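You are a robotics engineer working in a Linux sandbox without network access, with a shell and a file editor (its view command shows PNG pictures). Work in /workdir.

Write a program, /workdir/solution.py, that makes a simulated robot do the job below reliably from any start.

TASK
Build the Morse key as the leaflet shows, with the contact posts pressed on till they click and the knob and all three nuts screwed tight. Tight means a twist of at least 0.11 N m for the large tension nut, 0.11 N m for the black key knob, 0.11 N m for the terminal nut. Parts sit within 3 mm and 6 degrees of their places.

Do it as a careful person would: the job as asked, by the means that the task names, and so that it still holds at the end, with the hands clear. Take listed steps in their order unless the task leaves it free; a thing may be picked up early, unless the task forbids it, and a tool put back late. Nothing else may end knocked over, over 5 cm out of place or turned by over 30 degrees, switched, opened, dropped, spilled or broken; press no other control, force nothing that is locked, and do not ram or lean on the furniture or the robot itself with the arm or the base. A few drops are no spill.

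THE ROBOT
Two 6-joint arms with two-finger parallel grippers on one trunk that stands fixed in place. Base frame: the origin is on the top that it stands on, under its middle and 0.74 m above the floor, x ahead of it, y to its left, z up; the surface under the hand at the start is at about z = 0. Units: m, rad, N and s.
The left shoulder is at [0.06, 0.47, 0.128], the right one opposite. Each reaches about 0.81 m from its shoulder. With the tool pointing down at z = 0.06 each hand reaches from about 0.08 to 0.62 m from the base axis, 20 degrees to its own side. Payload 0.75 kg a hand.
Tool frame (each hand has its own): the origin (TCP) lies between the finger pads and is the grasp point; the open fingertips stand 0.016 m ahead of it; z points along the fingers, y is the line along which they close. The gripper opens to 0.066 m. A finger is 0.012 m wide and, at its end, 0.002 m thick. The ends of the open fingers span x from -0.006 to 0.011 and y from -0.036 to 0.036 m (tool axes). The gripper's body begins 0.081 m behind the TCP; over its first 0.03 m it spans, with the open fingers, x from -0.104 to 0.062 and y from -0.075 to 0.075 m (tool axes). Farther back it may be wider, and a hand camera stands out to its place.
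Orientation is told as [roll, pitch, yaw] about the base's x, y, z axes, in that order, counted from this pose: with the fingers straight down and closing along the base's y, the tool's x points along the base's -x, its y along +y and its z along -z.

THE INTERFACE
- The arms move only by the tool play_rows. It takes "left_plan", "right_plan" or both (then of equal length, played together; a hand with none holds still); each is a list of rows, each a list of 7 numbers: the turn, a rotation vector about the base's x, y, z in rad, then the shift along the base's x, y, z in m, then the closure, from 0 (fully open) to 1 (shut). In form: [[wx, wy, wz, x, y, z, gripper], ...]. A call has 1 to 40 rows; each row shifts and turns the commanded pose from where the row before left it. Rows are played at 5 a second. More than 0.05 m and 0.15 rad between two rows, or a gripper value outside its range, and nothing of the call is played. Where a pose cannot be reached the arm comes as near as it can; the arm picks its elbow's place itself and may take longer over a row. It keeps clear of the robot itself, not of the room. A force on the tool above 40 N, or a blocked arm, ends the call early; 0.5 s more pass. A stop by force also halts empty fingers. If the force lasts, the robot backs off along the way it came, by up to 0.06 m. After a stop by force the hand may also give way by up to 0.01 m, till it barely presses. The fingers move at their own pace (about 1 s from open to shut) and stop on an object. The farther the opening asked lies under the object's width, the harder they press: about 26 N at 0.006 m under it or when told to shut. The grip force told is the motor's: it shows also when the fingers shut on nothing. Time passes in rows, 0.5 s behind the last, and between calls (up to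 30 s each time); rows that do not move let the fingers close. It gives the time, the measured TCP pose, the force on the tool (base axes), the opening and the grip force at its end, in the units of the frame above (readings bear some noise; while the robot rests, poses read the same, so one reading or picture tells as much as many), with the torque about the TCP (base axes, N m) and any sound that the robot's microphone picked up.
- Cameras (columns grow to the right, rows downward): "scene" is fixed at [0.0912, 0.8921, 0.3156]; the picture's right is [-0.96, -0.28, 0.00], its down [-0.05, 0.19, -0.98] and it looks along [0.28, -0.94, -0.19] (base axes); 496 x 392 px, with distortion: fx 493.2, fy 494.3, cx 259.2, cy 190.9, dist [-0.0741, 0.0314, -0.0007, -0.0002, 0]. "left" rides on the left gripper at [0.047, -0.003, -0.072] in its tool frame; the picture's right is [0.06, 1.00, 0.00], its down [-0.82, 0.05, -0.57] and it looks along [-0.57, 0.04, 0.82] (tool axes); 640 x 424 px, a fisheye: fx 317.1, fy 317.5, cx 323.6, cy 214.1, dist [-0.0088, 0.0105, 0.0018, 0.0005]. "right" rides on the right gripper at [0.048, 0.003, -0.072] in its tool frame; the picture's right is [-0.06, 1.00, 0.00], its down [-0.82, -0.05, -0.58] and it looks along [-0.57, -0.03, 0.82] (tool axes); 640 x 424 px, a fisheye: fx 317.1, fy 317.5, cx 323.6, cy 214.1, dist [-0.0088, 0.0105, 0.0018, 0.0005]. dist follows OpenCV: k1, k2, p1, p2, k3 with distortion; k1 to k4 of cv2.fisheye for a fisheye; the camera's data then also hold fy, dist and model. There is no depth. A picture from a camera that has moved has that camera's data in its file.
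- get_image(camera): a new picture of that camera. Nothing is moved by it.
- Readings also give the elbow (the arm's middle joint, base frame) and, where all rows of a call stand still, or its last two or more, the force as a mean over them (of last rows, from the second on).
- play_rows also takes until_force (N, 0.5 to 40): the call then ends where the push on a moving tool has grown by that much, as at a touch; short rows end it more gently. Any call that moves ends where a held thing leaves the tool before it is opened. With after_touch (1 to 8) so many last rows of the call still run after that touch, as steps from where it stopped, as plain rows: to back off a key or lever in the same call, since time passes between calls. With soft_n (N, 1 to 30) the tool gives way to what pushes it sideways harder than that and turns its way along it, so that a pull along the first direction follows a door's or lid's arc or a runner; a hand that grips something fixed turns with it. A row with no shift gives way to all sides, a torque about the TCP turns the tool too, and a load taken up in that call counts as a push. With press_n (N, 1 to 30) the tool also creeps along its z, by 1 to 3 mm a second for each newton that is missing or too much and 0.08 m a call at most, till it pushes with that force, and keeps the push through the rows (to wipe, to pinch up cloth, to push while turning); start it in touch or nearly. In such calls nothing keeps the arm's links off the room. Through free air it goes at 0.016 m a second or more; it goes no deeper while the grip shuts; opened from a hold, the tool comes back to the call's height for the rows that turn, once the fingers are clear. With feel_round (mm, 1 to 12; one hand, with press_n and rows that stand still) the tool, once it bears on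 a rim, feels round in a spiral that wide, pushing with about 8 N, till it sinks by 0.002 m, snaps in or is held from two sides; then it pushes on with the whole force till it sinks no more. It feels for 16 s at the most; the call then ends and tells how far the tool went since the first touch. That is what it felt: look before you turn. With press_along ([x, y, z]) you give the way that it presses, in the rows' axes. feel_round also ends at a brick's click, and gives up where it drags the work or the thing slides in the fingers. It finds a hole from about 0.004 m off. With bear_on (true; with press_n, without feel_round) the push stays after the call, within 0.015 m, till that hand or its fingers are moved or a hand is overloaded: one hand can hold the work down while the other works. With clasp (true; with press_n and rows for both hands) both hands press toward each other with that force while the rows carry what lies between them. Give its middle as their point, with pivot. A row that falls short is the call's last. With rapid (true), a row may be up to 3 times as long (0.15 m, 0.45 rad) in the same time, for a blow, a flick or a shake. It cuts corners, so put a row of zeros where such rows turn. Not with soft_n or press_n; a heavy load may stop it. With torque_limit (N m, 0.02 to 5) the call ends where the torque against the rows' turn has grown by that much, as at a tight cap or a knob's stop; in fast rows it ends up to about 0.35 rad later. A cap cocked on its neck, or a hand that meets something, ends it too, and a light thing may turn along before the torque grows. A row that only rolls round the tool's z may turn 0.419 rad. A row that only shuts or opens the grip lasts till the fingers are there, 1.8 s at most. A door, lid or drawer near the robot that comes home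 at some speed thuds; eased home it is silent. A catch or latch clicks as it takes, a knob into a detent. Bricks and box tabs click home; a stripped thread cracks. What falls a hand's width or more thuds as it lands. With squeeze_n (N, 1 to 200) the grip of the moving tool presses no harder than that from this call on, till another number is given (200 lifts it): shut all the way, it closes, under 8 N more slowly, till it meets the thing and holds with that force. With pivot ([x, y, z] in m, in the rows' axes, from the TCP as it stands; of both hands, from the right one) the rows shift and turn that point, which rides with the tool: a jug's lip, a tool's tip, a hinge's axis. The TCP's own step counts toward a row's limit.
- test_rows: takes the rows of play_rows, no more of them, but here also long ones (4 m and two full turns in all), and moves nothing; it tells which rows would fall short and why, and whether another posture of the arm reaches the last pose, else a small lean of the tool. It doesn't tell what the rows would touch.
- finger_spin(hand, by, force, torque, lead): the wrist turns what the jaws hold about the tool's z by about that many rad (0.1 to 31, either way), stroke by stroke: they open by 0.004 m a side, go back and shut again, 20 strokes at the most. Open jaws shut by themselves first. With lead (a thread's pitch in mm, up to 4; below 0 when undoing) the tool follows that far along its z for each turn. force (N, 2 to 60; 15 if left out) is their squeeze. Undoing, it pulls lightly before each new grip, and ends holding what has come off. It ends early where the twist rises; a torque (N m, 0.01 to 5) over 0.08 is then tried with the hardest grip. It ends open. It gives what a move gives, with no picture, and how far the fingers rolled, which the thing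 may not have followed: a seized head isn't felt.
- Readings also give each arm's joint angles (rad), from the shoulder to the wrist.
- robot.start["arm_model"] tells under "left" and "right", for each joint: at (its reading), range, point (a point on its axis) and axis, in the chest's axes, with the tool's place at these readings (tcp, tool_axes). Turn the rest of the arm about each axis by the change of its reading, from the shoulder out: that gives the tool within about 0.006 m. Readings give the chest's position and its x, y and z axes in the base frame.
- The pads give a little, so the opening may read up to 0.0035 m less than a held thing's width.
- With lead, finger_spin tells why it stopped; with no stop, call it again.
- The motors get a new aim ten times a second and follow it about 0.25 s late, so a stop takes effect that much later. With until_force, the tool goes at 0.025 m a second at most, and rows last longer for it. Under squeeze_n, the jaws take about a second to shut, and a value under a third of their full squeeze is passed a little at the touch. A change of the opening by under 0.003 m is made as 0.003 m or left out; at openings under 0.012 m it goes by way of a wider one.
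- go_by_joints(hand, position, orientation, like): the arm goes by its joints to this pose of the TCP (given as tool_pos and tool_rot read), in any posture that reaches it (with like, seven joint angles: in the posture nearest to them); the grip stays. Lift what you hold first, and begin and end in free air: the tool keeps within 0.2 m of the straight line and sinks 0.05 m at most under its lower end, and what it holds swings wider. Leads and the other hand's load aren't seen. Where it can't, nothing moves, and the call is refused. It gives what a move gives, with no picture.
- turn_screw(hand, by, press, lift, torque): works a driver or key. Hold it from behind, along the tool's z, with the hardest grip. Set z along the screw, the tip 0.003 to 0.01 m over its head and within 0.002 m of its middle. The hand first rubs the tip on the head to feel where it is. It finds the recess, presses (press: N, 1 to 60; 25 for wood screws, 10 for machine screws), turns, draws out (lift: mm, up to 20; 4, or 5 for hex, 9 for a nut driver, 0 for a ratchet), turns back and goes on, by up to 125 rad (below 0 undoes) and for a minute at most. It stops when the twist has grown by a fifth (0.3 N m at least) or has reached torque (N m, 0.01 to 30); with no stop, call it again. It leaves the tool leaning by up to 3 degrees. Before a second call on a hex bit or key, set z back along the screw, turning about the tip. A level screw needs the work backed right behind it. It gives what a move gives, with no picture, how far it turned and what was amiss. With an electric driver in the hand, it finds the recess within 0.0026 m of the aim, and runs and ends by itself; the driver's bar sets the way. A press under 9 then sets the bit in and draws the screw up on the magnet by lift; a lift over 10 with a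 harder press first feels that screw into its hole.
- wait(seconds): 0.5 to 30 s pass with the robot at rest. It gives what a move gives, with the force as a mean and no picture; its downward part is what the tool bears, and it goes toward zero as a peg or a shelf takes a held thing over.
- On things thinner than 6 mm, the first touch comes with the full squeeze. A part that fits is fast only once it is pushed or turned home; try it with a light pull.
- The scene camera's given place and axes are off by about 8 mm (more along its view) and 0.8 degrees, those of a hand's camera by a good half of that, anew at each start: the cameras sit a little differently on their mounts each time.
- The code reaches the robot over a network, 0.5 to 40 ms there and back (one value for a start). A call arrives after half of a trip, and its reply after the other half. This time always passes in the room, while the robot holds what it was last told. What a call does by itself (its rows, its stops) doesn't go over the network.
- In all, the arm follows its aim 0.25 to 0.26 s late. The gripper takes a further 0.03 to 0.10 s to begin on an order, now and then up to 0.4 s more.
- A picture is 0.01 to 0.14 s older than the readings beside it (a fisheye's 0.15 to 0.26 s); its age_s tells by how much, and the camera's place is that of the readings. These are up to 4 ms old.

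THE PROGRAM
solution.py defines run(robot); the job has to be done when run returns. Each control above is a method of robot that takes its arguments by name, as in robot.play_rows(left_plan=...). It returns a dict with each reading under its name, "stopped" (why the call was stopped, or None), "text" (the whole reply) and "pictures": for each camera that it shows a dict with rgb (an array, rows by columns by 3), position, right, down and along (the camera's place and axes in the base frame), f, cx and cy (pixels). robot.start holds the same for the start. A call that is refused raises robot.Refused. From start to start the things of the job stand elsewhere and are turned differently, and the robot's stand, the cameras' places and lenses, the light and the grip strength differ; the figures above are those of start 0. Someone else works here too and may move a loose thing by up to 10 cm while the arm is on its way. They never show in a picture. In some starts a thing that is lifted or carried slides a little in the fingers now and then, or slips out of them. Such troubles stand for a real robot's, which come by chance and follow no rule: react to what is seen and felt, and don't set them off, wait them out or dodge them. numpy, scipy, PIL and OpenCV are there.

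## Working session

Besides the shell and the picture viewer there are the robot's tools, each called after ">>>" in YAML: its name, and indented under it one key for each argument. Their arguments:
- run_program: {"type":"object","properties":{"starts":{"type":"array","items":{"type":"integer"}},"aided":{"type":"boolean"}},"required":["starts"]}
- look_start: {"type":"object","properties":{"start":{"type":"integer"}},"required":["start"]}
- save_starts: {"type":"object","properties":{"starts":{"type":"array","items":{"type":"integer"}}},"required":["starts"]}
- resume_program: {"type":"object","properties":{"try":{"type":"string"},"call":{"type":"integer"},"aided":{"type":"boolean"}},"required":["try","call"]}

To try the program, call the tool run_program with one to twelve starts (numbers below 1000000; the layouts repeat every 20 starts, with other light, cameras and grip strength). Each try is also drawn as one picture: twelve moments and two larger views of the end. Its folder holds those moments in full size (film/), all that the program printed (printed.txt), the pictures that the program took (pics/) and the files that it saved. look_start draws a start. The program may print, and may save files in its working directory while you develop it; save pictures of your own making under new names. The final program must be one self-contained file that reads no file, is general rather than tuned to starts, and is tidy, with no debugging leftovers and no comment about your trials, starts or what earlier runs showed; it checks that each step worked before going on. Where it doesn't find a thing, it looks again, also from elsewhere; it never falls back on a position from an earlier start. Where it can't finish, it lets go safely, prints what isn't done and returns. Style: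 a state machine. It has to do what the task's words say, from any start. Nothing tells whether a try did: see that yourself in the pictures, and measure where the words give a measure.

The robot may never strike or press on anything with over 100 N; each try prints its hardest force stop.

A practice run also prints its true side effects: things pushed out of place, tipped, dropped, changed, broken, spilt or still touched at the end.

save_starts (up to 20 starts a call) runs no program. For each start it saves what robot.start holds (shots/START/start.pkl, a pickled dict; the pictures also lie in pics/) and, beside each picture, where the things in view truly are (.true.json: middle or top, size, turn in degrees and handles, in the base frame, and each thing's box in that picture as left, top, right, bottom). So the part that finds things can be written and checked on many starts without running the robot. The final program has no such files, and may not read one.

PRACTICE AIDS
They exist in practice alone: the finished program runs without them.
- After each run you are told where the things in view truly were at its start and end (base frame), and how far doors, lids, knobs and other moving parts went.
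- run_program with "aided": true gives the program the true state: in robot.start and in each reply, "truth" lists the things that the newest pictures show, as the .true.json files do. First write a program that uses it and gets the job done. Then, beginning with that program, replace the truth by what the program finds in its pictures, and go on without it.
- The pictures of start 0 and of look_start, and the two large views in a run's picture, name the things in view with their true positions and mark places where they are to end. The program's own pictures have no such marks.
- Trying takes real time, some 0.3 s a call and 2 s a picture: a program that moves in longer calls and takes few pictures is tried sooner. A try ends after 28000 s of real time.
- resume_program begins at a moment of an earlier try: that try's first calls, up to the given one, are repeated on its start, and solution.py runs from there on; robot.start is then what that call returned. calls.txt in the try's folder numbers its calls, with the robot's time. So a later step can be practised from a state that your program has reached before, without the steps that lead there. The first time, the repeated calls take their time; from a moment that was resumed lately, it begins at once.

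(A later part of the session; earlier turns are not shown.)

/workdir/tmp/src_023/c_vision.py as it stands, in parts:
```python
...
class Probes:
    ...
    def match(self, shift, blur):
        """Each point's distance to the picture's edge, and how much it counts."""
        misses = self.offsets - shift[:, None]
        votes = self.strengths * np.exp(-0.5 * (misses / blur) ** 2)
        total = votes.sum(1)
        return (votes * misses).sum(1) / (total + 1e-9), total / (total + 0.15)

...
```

```bash
cd /workdir && cat src/j_plan.py dev/harness.py dev/lib.py dev/ed.py dev/screws.py dev/digest.py
```

```text
# --------------------------------------------------------------------------
# Planning: how to take a part, and whether it can go straight to its place
# --------------------------------------------------------------------------

FIT, STAND, LAY = range(3)
ONE_MORE_PASS = 7.0
ROOMY, WIDE, NARROW = 0.016, 0.011, 0.007


def spins(count, axis=2):
    return pose(R=about(axis, np.arange(count) * 2 * math.pi / count))


def hold_at(point, lean, yaw=0.0, depth=3.5):
    """The tool's pose in a part's frame, with the pads round a point of it and the tips so far (mm) past it."""
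    return pose(point, tool_axes(yaw, lean)) @ pose(-np.array([1.5 + 1.7 * abs(math.sin(lean)), 0, 16 - depth]) * MM)


def holds(kind):
    """All ways to hold a part, with their leans, widths and costs; a short, stiff one may also be taken by its ends."""
    found = []
    along = [(x * MM, yaw) for x in (-3, -8, 2, -14, 7) for yaw in (0, math.pi)] if kind is LEVER else [(0, 0)]
    for lean in np.r_[np.arange(-180, 180, 6), -3, 3] * DEG:
        for (x, yaw), (rank, height) in itertools.product(along, enumerate(kind.heights)):
            for depth, extra in [(3.5, 0), (1.5, 2)][:1 + int(abs(math.sin(lean)) > 0.5)]:
                cost = 0.6 * rank + extra + (x / 0.01) ** 2 + min(1, (lean / (12 * DEG)) ** 2)
                found.append((hold_at((x, 0, height), lean, yaw, depth), lean, kind.width, cost))
    if kind in (POST, RED, GREEN, NUT, BUSH, TENSION_NUT):
        for yaw, (depth, extra) in itertools.product((-math.pi / 2, math.pi / 2), [(3.5, 4), (2, 6)]):
            hold = pose(kind.middle, about(1, -math.pi / 2)) @ hold_at(0 * X, 0, yaw, depth)
            found.append((hold, math.pi / 2, kind.height, extra))
    return [np.array(column) for column in zip(*found)]


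def same_poses(kind, T):
    """The poses that put a part's shape just where T does."""
    if not kind.round:
        return T @ spins(1 if kind is LEVER else 2)
    if abs(T[2, 2]) < 0.99:
        T = T @ pose(R=about(2, math.atan2(T[2, 1], T[2, 0])))
    poses = T @ spins(36)
    return np.concatenate([poses, poses @ kind.end_for_end]) if kind.two_way else poses


Move = collections.namedtuple("Move", "cost hand part hold width gap goal purpose")
NO_MOVE = Move(np.inf, *[None] * 7)


class Planner:
    """Chooses one pass for a part: onto its seat, or to a free spot, standing or lying, from where it gets on better."""

    def __init__(self, hands, terrain, kind, seat, rise):
        self.hands, self.terrain, self.kind, self.rise = hands, terrain, kind, rise
        self.holds, self.leans, self.widths, self.hold_costs = holds(kind)
        self.seat_turns, self.choices = same_poses(kind, np.eye(4))[:36], None
        self.seats = seat @ self.seat_turns
        self.seat_costs = {hand: np.array([self.seat_cost(hand, hold) if abs(lean) <= kind.most_lean + 1e-6 else np.full(len(self.seats), np.inf)
                                           for hold, lean in zip(self.holds, self.leans)]) for hand in hands}

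    def cost(self, hand, tools, opening, bias=0.0, most=400):
        """What speaks against each tool pose; only the most promising are tried for room."""
        cost = np.where(tools[..., 2, 2] < -0.5, bias + np.square(tools[..., 2, 1] / 0.25), np.inf)
        hopeful = np.isfinite(cost) & (np.abs(tools[..., 2, 1]) < 0.63)
        cost[~hopeful] = np.inf
        cost[hopeful] += hand.strain(tools[hopeful])
        flat = cost.reshape(-1)
        order = np.argsort(flat)[:np.isfinite(flat).sum()]
        flat[order[most:]] = np.inf
        for some in np.array_split(order[:most], 1 + min(most, len(order)) // 400):
            flat[some] += self.terrain.crowding(tools.reshape(-1, 4, 4)[some], *hand_points(opening))
        return cost

    def seat_cost(self, hand, hold):
        tools = self.seats @ hold
        return self.cost(hand, tools, self.kind.width + NARROW, hand.strain(shifted(tools, Z * (self.rise + 0.004))) / 2)

    def free_spots(self, turns, near):
        """Poses of the part, turned in these ways, on bare stretches of the board; those far from near cost more."""
        places = grid(np.arange(-112, 113, 28), np.arange(-270, 271, 30), 0)
        lowest = (self.kind.shape.corners @ turns[:, 2, :3].T).min(0)
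        poses = shifted(turns, places[:, None] - turns[:, :3, :3] @ self.kind.middle * (1, 1, 0) + Z * (BOARD_TOP - lowest)[:, None]).reshape(-1, 4, 4)
        points = self.kind.points[::3] @ np.swapaxes(poses[:, :3, :3], 1, 2) + poses[:, None, :3, 3]
        bare = (self.terrain.padded[3][self.terrain.cells(points)] < BOARD_TOP + (MARGINS[3][1] + 0.1) * MM).all(1)
        poses = poses[bare & (np.abs(points[..., :2]) < BOARD_HALF - 0.012).all((1, 2))]
        return poses, 4 * (np.linalg.norm(poses[:, :2, 3] - near[:2], axis=1) + np.linalg.norm(poses[:, :2, 3], axis=1))

    def onward_cost(self, poses, leans, hand_costs):
        """The cost of taking the part again from each of these poses with one of these leans."""
        again = np.array([hold_at(self.kind.middle * (1, 1, 0) + Z * self.kind.heights[0], lean, yaw) for lean, yaw in leans])
        return np.min([self.cost(hand, poses[:, None] @ again, self.kind.width + WIDE, extra, 4000).min(1)
                       for hand, extra in hand_costs.items()], 0)

    def goals(self, near):
        """For standing and for lying: the poses to choose from, and what is still to come from each."""
        kind = self.kind
        fitting = {hand: (costs.min(1) + self.hold_costs).min() for hand, costs in self.seat_costs.items()}
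        poses, costs = self.free_spots(spins(1 if kind.round else 12), near)
        costs += ONE_MORE_PASS + self.onward_cost(poses, [(0, k * math.pi / 4) for k in range(0, 8, 1 if kind.round else 4)], fitting)
        if kind.round:
            poses, costs = (poses[:, None] @ spins(18)).reshape(-1, 4, 4), np.repeat(costs, 18)
        goals = {STAND: (poses, costs)}
        if kind not in (LEVER, PLATE):
            poses, costs = self.free_spots(spins(12) @ pose(R=about(1, math.pi / 2)), near)
            standing = {hand: min(cost, min(fitting.values()) + 2) for hand, cost in fitting.items()}
            costs += 2 * ONE_MORE_PASS + 2 + self.onward_cost(poses, [(-38 * DEG, math.pi), (52 * DEG, 0)], standing)
            goals[LAY] = (np.concatenate([poses, poses @ spins(2)[1]]), np.tile(costs, 2))
        return goals

    def fitting(self, move, seat_costs):
        """The move that takes the part, so gripped, to its seat; its goal counts from the seat."""
        return move._replace(cost=move.cost + seat_costs.min(), goal=self.seat_turns[seat_costs.argmin()], purpose=FIT)

    def putting_down(self, move, best):
        """A move that takes the part, so gripped, to a free spot, if it is better than the best so far."""
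        self.choices = self.choices or self.goals(move.part[:3, 3])
        for purpose, (poses, onward) in self.choices.items():
            for drop, extra in ((0.5 * MM, 0), (2.5 * MM, 1.5)):
                bias = np.where(move.cost + extra + onward < best.cost, move.cost + extra + onward, np.inf)
                costs = self.cost(move.hand, shifted(poses @ move.hold, Z * drop), move.width + NARROW, bias, 150)
                if len(costs) and costs.min() < best.cost:
                    best = move._replace(cost=costs.min(), goal=shifted(poses[costs.argmin()], Z * drop), purpose=purpose)
        return best

    def plan(self, T, whim):
        """The best pass for the part at pose T; whim(count) stirs the costs after passes that failed."""
        parts = same_poses(self.kind, T)
        takes = []
        for hand, width, (gap, extra) in itertools.product(self.hands, np.unique(self.widths), [(WIDE, 0), (NARROW, 1)]):
            some = np.flatnonzero(self.widths == width)
            bias = self.hold_costs[some] + extra + whim(len(some))
            costs = self.cost(hand, parts[:, None] @ self.holds[some], width + gap, bias, 4000)
            takes += [(Move(cost.min(), hand, parts[cost.argmin()], self.holds[k], width, gap, None, None), k)
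                      for k, cost in zip(some, costs.T) if np.isfinite(cost.min())]
        takes.sort(key=lambda take: take[0].cost)
        best = min([NO_MOVE] + [self.fitting(move, self.seat_costs[move.hand][k]) for move, k in takes], key=lambda move: move.cost)
        least, tried = min(costs.min() for costs in self.seat_costs.values()) + ONE_MORE_PASS, set()
        for move, k in takes:
            if move.cost + least < best.cost and (move.hand, k) not in tried:
                tried.add((move.hand, k))
                best = self.putting_down(move, best)
        return best

    def plan_on(self, move, may_fit):
        """The best way on for a part that is in the hand already."""
        move = move._replace(cost=0.0)
        may_fit = may_fit and angle_between(move.hold[:3, 2], -Z) < self.kind.most_lean + 5 * DEG
        return self.putting_down(move, self.fitting(move, self.seat_cost(move.hand, move.hold)) if may_fit else NO_MOVE)


def between_fingers(kind, held):
    """A part's pose in the tool's frame once the shut fingers have centred it and squared it up."""
    grip = apply(inverse(held), PADS) * ((0, 0, 1) if kind.round else (1, 0, 1))
    if not kind.round:
        facing = held[:3, 1] * np.sign(held[1, 1])
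    elif abs(held[1, 2]) > 0.7:
        grip, facing = kind.middle, held[:3, 2] * np.sign(held[1, 2])
    else:
        facing = unit(Y - held[:3, 2] * held[1, 2])
    return pose(apply(held, grip) * (1, 0, 1), turn_onto(facing, Y) @ held[:3, :3]) @ pose(-grip)


def upright_tool(hand, point, roll):
    """A pose at a point with the last joint at roll, as nearly upright as the arm's reach allows."""
    outward = unit((point - apply(hand.calibration.robot(), hand.arm.shoulder)) * (1, 1, 0))
    for lean in np.arange(12) * DEG:
        T = pose(point, tool_axes(math.atan2(outward[1], outward[0]), lean))
        q = hand.angles(T @ pose(-PADS))
        if hand.calibration.true_angles(hand, q)[2] > 0.58:
            break
    return T @ pose(R=about(2, roll - q[5]))


def outlook(hands, terrain, centre, wish, distance, in_use):
    """A hand, and a pose from which its camera sees a point as nearly as may be from the wished direction."""
    turns = np.array([about(2, yaw) @ about(0, side * DEG) @ tool_axes(0, lean * DEG) for yaw in np.arange(18) * math.pi / 9
                      for side in (0, -20, 20) for lean in (-30, -15, 0, 12, 24, 36)])
    tools = pose(centre, turns) @ pose(-Z * distance)
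    options = []
    for hand in hands:
        eye = hand.mount[:3, 3] - Z * distance
        sight = Z * distance + np.outer(np.linspace(0.3, 0.9, 12), eye)
        points, margins = hand_points(OPEN)
        cost = (hand.strain(tools) + 6 * (1 - turns @ unit(eye) @ unit(wish)) + np.square(turns[:, 2, 1] / 0.5)
                + terrain.crowding(tools, np.vstack([points, sight]), np.full(len(points) + len(sight), 2))
                + 0.08 * np.abs(hand.calibration.rough_angles(hand, tools) - hand.q).sum(1))
        options.append((cost.min() + 0.7 * (hand is not in_use), hand, tools[cost.argmin()]))
    return min(options, key=lambda option: option[0])[1:]
"""Runs the real state machine with a trace, a call log and checkpoints."""
import sys,os,re,time,pickle,traceback,shutil,glob
os.environ.setdefault('OPENBLAS_NUM_THREADS','1')
import lib
from lib import *
cv2.setNumThreads(1)
U=np.r_[[1/DEG]*3,[1000]*3]
def f(x,n=1): return '['+' '.join('%.*f'%(n,v) for v in np.ravel(x))+']'
def short(k): return {'large tension nut':'tnut','red collar':'red','green collar':'green'}.get(k.name,k.name.split()[-1])
def lie(k,T): return '%s t%.0f d%.0f'%(f(apply(T,Z*k.height/2)*1e3),angle_between(T[:3,2],Z)/DEG,math.degrees(math.atan2(*(T[1::-1,2] if k.round else T[1::-1,0]))))
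def describe(m):
    if m.hand is None: return 'NONE'
    G=m.part@m.hold; D=m.goal@m.hold; ln=lambda T:math.degrees(math.atan2(-T[2,0],-T[2,2]))
    return '%s%s %.1f(%d,%d>%d%s)'%(m.hand.side[0].upper(),['fit','stand','lay'][m.purpose],m.cost,math.degrees(math.asin(G[2,1])),ln(G),ln(D),('n' if m.gap==NARROW else '')+('E' if abs(m.hold[2,1])>.7 else ''))+('' if m.purpose==FIT else '@%d,%d'%tuple(m.goal[:2,3]*1e3))
KINDS=[POST,SPRING,CRADLE,RED,GREEN,NUT,LEVER,PLATE,BUSH,KNOB,TENSION_NUT]
CONST={k:v for k,v in vars(lib).items() if isinstance(v,(Kind,Shape))}; CONST.update({'step%d'%k:s for k,s in enumerate(STEPS)})
class Saver(pickle.Pickler):
    def persistent_id(s,o):
        if isinstance(o,Terrain): return 'terrain'
        if isinstance(o,Tap): return 'robot'
        if isinstance(o,(Kind,Shape,Step)): return next((k for k,v in CONST.items() if v is o),None)
class OldMove:
    def __new__(c,*a): return Move(*(a if len(a)==8 else a[:4]+(None,)+a[4:]))
class Loader(pickle.Unpickler):
    def find_class(s,m,n): return OldMove if n=='Move' else super().find_class(m,n)
def restore(fn,robot=None):
    class L(Loader):
        def persistent_load(s,k): return robot if k=='robot' else CONST.get(k)
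    job,extra=L(open(fn,'rb')).load(); job.bench.furnish(); reorder(extra['order']); return job,extra
ALL=list(STEPS)
def reorder(order): STEPS[:]=[ALL[k] for k in (order or [])+[k for k in range(13) if k not in (order or [])]]
class Tap:
    def __init__(s,robot):
        s._r=robot; s.start=robot.start; s.Refused=robot.Refused; s.count=0; s.file=open('log.pkl','wb'); s.out=open('trace.txt','w'); s.clock=0; s.kit=None; s.truth=[]; s.job=None
        s._add('start',{},robot.start,0)
    def say(s,*a): print(*a,file=s.out,flush=True)
    def _add(s,name,kw,r,dt):
        q=dict(r,pictures={c:{a:b for a,b in p.items() if a!='rgb'} for c,p in r['pictures'].items()})
        pickle.dump(dict(name=name,kw=kw,r=q,dt=dt,n=s.count),s.file); s.file.flush(); s.clock=r.get('clock',s.clock); s.last=r
        for t in r.get('truth',[]):
            if 'board' in t['name'] and s.kit is None: s.kit=np.array([*t['centre'][:2],0])
        if r['pictures']: s.truth=r.get('truth',[])
        odd=[l for l in r['text'].split('\n') if l and not re.match(r'(clock|left_|right_|chest|left joints|right joints|taken|stops so far|head pan)',l)]
        if odd and name!='start': s.say('   !!%d'%s.count,' | '.join(odd)[:300])
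    def true(s,k,p):
        c=[t for t in s.truth if t['name']==k.name]
        if not c or s.kit is None: return 'true ?'
        t=min(c,key=lambda t:norm(np.array(t['centre'])-s.kit-p)); return 'true %s t%d y%d'%(f((np.array(t['centre'])-s.kit)*1e3,0),t['tilt'],t['yaw'])
    def __getattr__(s,name):
        g=getattr(s._r,name)
        def call(**kw):
            t=time.time(); s.count+=1; r=g(**kw); s._add(name,kw,r,time.time()-t); return r
        return call
def hook(owner,name,after,before=None):
    g=getattr(owner,name)
    def h(*a,**k):
        b=before(*a,**k) if before else None; r=g(*a,**k); after(r,b,*a,**k); return r
    setattr(owner,name,h)
def instrument(R):
    say=R.say
    def reg(r,b,v,*a):
        if R.job.state not in(State.SURVEY,) or not r: say('   #%d reg'%R.count,r,f(step_between(b[0],v.camera)*U),'base',f(v.hand.calibration.numbers[3:6]*(1e3,1e3,1/DEG)))
    hook(lib,'register',reg,lambda v,*a:(v.hand.calibration.tool(v.hand,v.q)@v.hand.mount,))
    hook(lib,'confirm',lambda r,b,v,k,T:say('   confirm %.2f'%r[0],lie(k,r[1]),'by',f((r[1]-T)[:3,3]*1e3),R.true(k,T[:3,3])))
    hook(Hand,'fit_held',lambda r,b,h,v,k,T:say('   held %.2f'%r[0],f(step_between(T@pose(k.middle),r[1]@pose(k.middle))*U),'gap %.1f'%(h.gap*1e3),lie(k,h.tool@r[1]),R.true(k,h.tool[:3,3])))
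    hook(Hand,'settle',lambda r,b,h,G,p,**k:say('   settle',R.count-b,f(step_between(G@pose(p),h.tool@pose(p))*U)),lambda *a,**k:R.count)
    hook(Hand,'lower',lambda r,b,h,G,*a,**k:say('   lower',R.count-b,f(step_between(G,h.tool)*U),'F',R.last.get(h.side+'_ft_force'),'click' if h.clicked else ''),lambda *a,**k:R.count)
    hook(Hand,'grip',lambda r,b,h,g:g==0 and say('   grip %.1f'%(h.gap*1e3),R.last[h.side+'_grasp_force']))
    def rolled(r,b,h,by):
        if h.closure==1: say('   roll %.2f tw %.2f gap %.1f'%(by,h.twist,h.gap*1e3),f((h.tool[:3,3]-b)*1e3),'at %.2f lag %.0f'%((R.job.turned+by)/6.283,h.slack[5]*1e3))
    hook(Hand,'roll',rolled,lambda h,by:h.tool[:3,3])
    hook(Hand,'push',lambda r,b,h,*s:say('    push' if len(s)==1 else '    stir',f(s[-1]*1e3,0),f((h.tool[:3,3]-b)*1e3),'F',R.last.get(h.side+'_ft_force')),lambda h,*s:h.tool[:3,3])
    hook(Planner,'plan',lambda r,*a:say('   plan',describe(r))); hook(Planner,'plan_on',lambda r,*a:say('   plan_on',describe(r)))
    hook(lib,'travel',lambda r,b,h,G,*a:r or say('   travel short',h.side,f(step_between(G,h.tool)*U)))
    def fits(s): return ' '.join('%s %.2f'%(short(k),v[0]) for k,v in sorted(s.fits.items(),key=lambda kv:-kv[1][0]))
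    hook(Bench,'review',lambda r,b,B,s,*a:say('   review',r,fits(s),lie(s.kind,s.pose),R.true(s.kind,s.centre)))
    hook(Bench,'take_stock',lambda r,b,B,*a:say('   stock',len(B.clutter),'; '.join('%s %.2f %s'%(short(s.kind),s.fits[s.kind][0],f(s.centre[:2]*1e3,0)) for s in B.spots)))
    def fitted(r,b,V,k,T,spread,*a):
        if spread is ON_THREAD: say('   fit %s %.2f'%(short(k),r[2]),f(step_between(T,r[0])*U),R.true(k,T[:3,3]))
    hook(Job,'sight',lambda r,b,j,a:say('   sight %.2f'%r[0],f(step_between(j.on_pin(),r[1])*U),lie(j.kind,r[1]),R.true(j.kind,r[1][:3,3])))
    hook(Bench,'follow_lever',lambda r,b,B,*a:say('   lever',f(step_between(LEVER_STEP.place,B.lever_play@LEVER_STEP.place)*U),R.true(LEVER,0*Z)))
    hook(lib,'fit_part',fitted)
def main(robot,order=None,stop=99,minutes=110,resume=None,until=None):
    R=Tap(robot); t0=time.time(); os.makedirs('ck',exist_ok=True); shutil.copytree('/workdir/src','src',dirs_exist_ok=True)
    if resume:
        job,extra=restore(resume,R); R.kit,R.count,order=extra['kit'],extra['count'],extra['order']
    reorder(order)
    if not resume: job=Job(R)
    R.job=job; instrument(R); why='end'
    try:
        while job.state is not State.END:
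            if job.done>=stop or time.time()-t0>60*minutes or os.path.exists('/workdir/tmp/halt') or (until and until(job)): why='halt'; break
            if not job.overviews: Saver(open('ck/%04d_%s.pkl'%(R.count,job.state.name),'wb')).dump((job,dict(kit=R.kit,count=R.count,order=order)))
            if job.state is not State.CHOOSE: R.say('%s %s call %d sim %.0f real %.0f cpu %.0f'%(job.state.name,short(job.kind) if job.done<13 else '',R.count,R.clock,time.time()-t0,time.process_time()))
            n=job.setbacks; job.advance()
            if job.setbacks>n: R.say('   SETBACK',job.trouble)
    except Exception as e:
        why=traceback.format_exc()[-900:]
        if isinstance(e,(NameError,TypeError,AttributeError)): open('/workdir/tmp/halt','w')
    import resource
    line='%s done %d %s sim %.0f real %.0f cpu %.0f mem %d'%(why,job.done,job.state.name,R.clock,time.time()-t0,time.process_time(),resource.getrusage(0).ru_maxrss/1024); R.say(line); print(line)
def number(): return int(os.getcwd().split('start')[-1])
"""Loads all src modules into one namespace (as the built solution has them)."""
import glob,os
os.environ.setdefault('OPENBLAS_NUM_THREADS','1')
for _f in sorted(glob.glob('/workdir/src/*.py')):
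    exec(compile(open(_f).read(),_f,'exec'),globals())
import os
np.set_printoptions(precision=2,suppress=True,linewidth=200)
def draw(view,items,scale=2,crop=None,rot=False):
    """items: (shape, pose in camera frame[, colour])"""
    im=cv2.resize(view.rgb,None,fx=scale,fy=scale,interpolation=cv2.INTER_CUBIC)
    for it in items:
        sh,L=it[:2]; col=it[2] if len(it)>2 else (255,0,255)
        idx=sh.seen_from(inverse(L)[:3,3]); uv=view.pixels(apply(L,sh.edges[idx,0]))
        for u in uv[view.shows(uv)]:
            cv2.circle(im,tuple(np.round(((u+0.5)*scale-0.5)*8).astype(int)),7,col,-1,cv2.LINE_AA,3)
    if crop is not None:
        c,w=crop; im=cv2.getRectSubPix(im,(int(2*w*scale),)*2,tuple(float(x) for x in (np.array(c)+0.5)*scale))
    return im[::-1,::-1].copy() if rot else im
def look_at(view,c,half,n,up=Z,T=None):
    """pinhole crop centred on world point c; half-width in m at that point"""
    T=view.camera if T is None else T
    d=unit(c-T[:3,3]); r=unit(np.cross(d,up+1e-3*T[:3,1])); dn=np.cross(d,r)
    u,w=np.meshgrid(np.linspace(-half,half,n),np.linspace(-half,half,n))
    pts=c+u[...,None]*r+w[...,None]*dn
    im=cv2.remap(view.rgb,view.pixels(apply(inverse(T),pts)).astype(np.float32),None,cv2.INTER_CUBIC)
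    def proj(P):
        q=P-T[:3,3]; s=norm(c-T[:3,3])/(q@d)
        return np.stack([q@r*s,q@dn*s],-1)/half*(n-1)/2+(n-1)/2
    return im,proj
def bright(im): return np.clip((im/255.)**.8*290,0,255).astype(np.uint8)
def sub(fn,a,b,n=1):
    fn=fn if '/' in fn else __import__('glob').glob('/workdir/src/%s_*.py'%fn)[0]
    s=open(fn).read(); assert s.count(a)>=1,(fn,a); open(fn,'w').write(s.replace(a,b) if n==0 else s.replace(a,b,n))
def between(fn,a,b,new):
    """replace from the start of a up to (not including) b"""
    fn=fn if '/' in fn else __import__('glob').glob('/workdir/src/%s_*.py'%fn)[0]
    s=open(fn).read(); i=s.index(a); j=s.index(b,i+1) if b else len(s); open(fn,'w').write(s[:i]+new+s[j:])
"""screws.py trace...: twists per stroke in hundredths."""
import sys,re
for fn in sys.argv[1:]:
    out=[];cur=None
    for l in open(fn):
        m=re.match(r'(SCREW|TIGHTEN|CHECK|INSERT) (nut|tnut|knob)',l)
        if m:
            if m[1]=='INSERT':
                if cur!=m[2] or out[-1].endswith('CHECK'): out.append('\n  '+m[2]+':')
                cur=m[2]; out.append('i')
            else: out.append({'SCREW':'|','TIGHTEN':' T','CHECK':' CHECK'}[m[1]])
        m=re.match(r'   roll (\S+) tw (\S+) gap (\S+) .* at (\S+) lag',l)
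        if m: last=m[4]; out.append('%d '%round(float(m[2])*100) if float(m[2])<.115 else '%d@%s '%(round(float(m[2])*100),m[4]))
        if 'SETBACK' in l and cur: out.append('!')
    print(fn.split('/')[1],''.join(out))
"""digest.py NNN: setbacks, base drift per step, final offsets."""
import sys; sys.path.insert(0,'/workdir/dev')
from calls import *
def digest(run):
    T=open('/workdir/runs/%s/trace.txt'%run).read().split('\n'); st=None; sb=[]; drift=[]; base=np.zeros(3); began=base; name=None; strokes=0
    def close():
        d=base-began
        if norm(d[:2])>3 or abs(d[2])>2: drift.append('%s %.0f/%.0f°'%(name,norm(d[:2]),d[2]))
    for l in T:
        m=re.match(r'([A-Z_]+) (\w*) call (\d+)',l)
        if m:
            if st and st[1]=='CHECK' and m[1] in('INSPECT','PLAN','FINISH'): close(); began=base
            st=m; name=m[2] or name
        m=re.search(r'base \[(.*)\]',l)
        if m: base=np.array(m[1].split(),float)
        if 'SETBACK' in l: sb.append('%s@%s %s'%(st[2],st[3],re.sub(r'.*(post|spring|cradle|collar|nut|lever|plate|bush|knob) ','',l)))
        if '!!' in l and 'snap' not in l: sb.append(l.strip()[:70])
    print(run[4:],'|','; '.join(sb),'| DRIFT',', '.join(drift))
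for d in sorted(glob.glob('/workdir/runs/%s_*'%sys.argv[1])): digest(os.path.basename(d))
```

```bash
cd /workdir && cat > dev/tight.py <<'E'
"""tight.py NNN: true yaw (against the base) before each stroke, twists, for threaded parts."""
import sys,re,glob
for fn in sorted(glob.glob('/workdir/runs/%s_*/trace.txt'%sys.argv[1])):
    rows=[];cur=None;base=0;yaw=None
    for l in open(fn):
        m=re.match(r'([A-Z_]+) (\w*) call',l)
        if m:
            st=m[1]
            if st=='INSERT' and m[2] in('nut','tnut','knob'): rows.append([m[2]]); cur=rows[-1]
            elif st=='INSPECT': cur=None
            continue
        m=re.search(r'base \[(.*)\]',l)
        if m: base=float(m[1].split()[2])
        if cur is None: continue
        m=re.match(r'   (fit|sight) .*true \[(.*)\] t(\d+) y(-?\d+)',l)
        if m: cur.append(('y',st,float(m[4])-base))
        m=re.match(r'   roll (\S+) tw (\S+)',l)
        if m: cur.append(('r',st,float(m[1]),float(m[2])))
    print(fn.split('/')[3])
    for r in rows:
        if len(sys.argv)>2 and r[0]!=sys.argv[2]: continue
        k=[i for i,e in enumerate(r[1:],1) if e[1]=='TIGHTEN']
        if not k: continue
        j=max(i for i,e in enumerate(r[1:k[0]],1) if e[0]=='y'); y0=r[j][2]; out=[]
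        for e in r[j+1:]:
            if e[0]=='r': out.append('%d'%round(e[3]*100))
            else: out.append('<%+.0f>'%(-((e[2]-y0+180)%360-180))); y0=e[2]
        print('  ',r[0],' '.join(out))
E
python dev/tight.py 023 nut
```

```text
023_start21
   nut 4 3 0 1 2 4 5 4 9 8 24 <-102> 7 <+2> 22 <+3> 4 <-0> 7 <+1> 7 <+0> 18 <-0> 20 <-0> 6 <+2> 23 <-0> 11 <-0> 8 <+1>
   nut 4 4 -1 1 8 3 3 -2 3 5 15 <-100> 25 <+16> 11 <-0> 16 <-0> 18 <+1> 18 <+0>
023_start22
   nut 6 8 12 6 5 2 2 -1 5 12 16 <-105> 13 <-0> 9 <+1> 9 17 <-0> 16 <+0> 7 <-0> 8 14 <+1> 20 <+0> 4 <-0> 4 22 <+1> 18 <+0> 3 <-0> 9 19 <+1> 13 <+0> 9 <-0> 4 20 <-0> 15 <+1> 9 <-0> 14 <-0> 23 <-0> 14 <+0> 10 <+1> 21 <-0> 0 <-0> 8 15 <+1> 11 <+0> 10 <-0> 7 20 <+1> 12 <+0> 19 <-0> 24 <+0> 11 <-0> 17 <+1>
   nut 3 7 5 2 5 4 7 3 6 19 <-126> 2 <-0> 16 <+1> 14 <+1> 10 <-0> 12 <+0> 20 <-0> 0 <-0> 10 <+1> 12 <-0> 7 <-0> 15 <+0> 21 <+1> 5 <-0> 10 <+0> 29 <-0>
023_start23
   nut 3 7 2 1 4 1 10 4 1 9 22 <-98> 28 <+16> 6 <+1> 23 <+1> 24 <+1> 28 <+0>
   nut 8 5 1 6 9 16 <+142> 22 <+11> 21 <+1> 6 <+1> 27 <+1> 7 <+0>
023_start24
   nut 4 6 10 9 7 6 9 1 5 24 <-126> 14 <+1> 26 <+7> 14 <-0> 21 <+1> 20 <+1>
   nut 3 9 3 6 4 6 1 4 3 9 25 <-101> 16 <+8> 25 <+1> 19 <-0> 14 <+1> 17 <+0>
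023_start25
   nut 5 9 10 9 -1 7 3 2 2 13 <-119> 32 <+21> 19 <+3>
   nut 2 4 -1 0 10 <-109> 2 <+24> 5 <+26> 3 1 3 1 10 <+112> 2 <+23> 1 <+23> 4 4 0 9 18 <+116> 11 <+2> 24 <+13> 14 <-0> 16 <+1> <-0> <-0> 24 <+1> 11 <-0> 16 <-0> 34 <+1> 4 <-0> 19 <+1>
023_start26
023_start27
   nut 8 7 6 6 3 -1 3 6 11 22 <-126> 11 <+5> 24 <+2> 2 <+0> 23 <+0> 16 <+1> 32 <-0> 15 <+0> 17 <+1> 24 <+0>
   nut 7 7 9 3 5 3 8 6 6 12 30 <-102> 12 <-0> 22 <+3> 7 <-0> 10 <+1> 14 <+0> 26 <+1> 7 <+0> 20 <-0> 24 <-0> 7 <+1>
023_start28
   nut 8 3 4 5 4 4 2 2 6 7 21 <-101> 13 <+4> 27 <+3> 10 <+1> 9 <+1> 15 <-0> 13 <+1> 14 <+0>
   nut 9 8 7 4 2 3 2 1 2 6 24 <-99> 16 <+4> 29 <+4>
023_start29
   nut 9 <-38> 2 <+28> 6 <+22> 1 <-50> 1 <-39> 6 11 <+131> 3 <+25> 6 <+24> -1 2 7 4 9 <+118> 3 <+25> 2 <+24> 1 2 6 2 1 3 9 -1 17 <-166> 16 <+12> 14 <+1> 15 <+1> 23 <+1> 17 <+0>
   nut 1 -1 3 9 <-132> 3 <+24> 9 <+23> 3 6 5 6 3 1 5 4 6 2 7 8 10 <-56> 7 <+11> 15 <+8> 15 <-0> 19 <+1> 18 <-0>
023_start30
   nut 4 8 5 11 <-134> 2 <+23> 5 <+24> 3 4 2 0 1 3 7 8 0 4 11 <-92> 26 <+23> 15 <+7> <+0> <-0> 12 <+1> 25 <+1> <-0> <-0> 13 <+0> 20 <+1> <-0> <-0> 11 <+0> <-0> <-0> 13 <+1> 16 <+0> 13 <-0> 20 <+1> 29 <-0> 2 <-0>
   nut 8 3 3 8 1 3 2 3 2 10 28 <-100> -1 <-0> 31 <+3> 1 <+1> 7 <+0> 5 <-0> <+0> <-0> 21 <-0> 30 <+1> 13 <-0> 20 <+1> 23 <-0> 6 <-0>
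023_start31
   nut 2 10 <+46> -2 <+24> 4 <+26> 11 <+17> 4 <+21> 5 <+16> 4 6 4 12 <+94> 18 <+29> 28 <+15>
   nut 5 7 6 6 4 5 7 -3 -4 6 7 25 <-81> 7 <+1> 27 <+2> 31 <-0> 32 <+1>
023_start32
   nut 5 4 8 3 7 5 3 0 13 <-145> 35 <+19> 14 <+1>
   nut 6 5 10 8 6 2 1 -1 13 <-147> 29 <+22> 13 <+1> 27 <+6> 14 <+0> 18 <+1>
```

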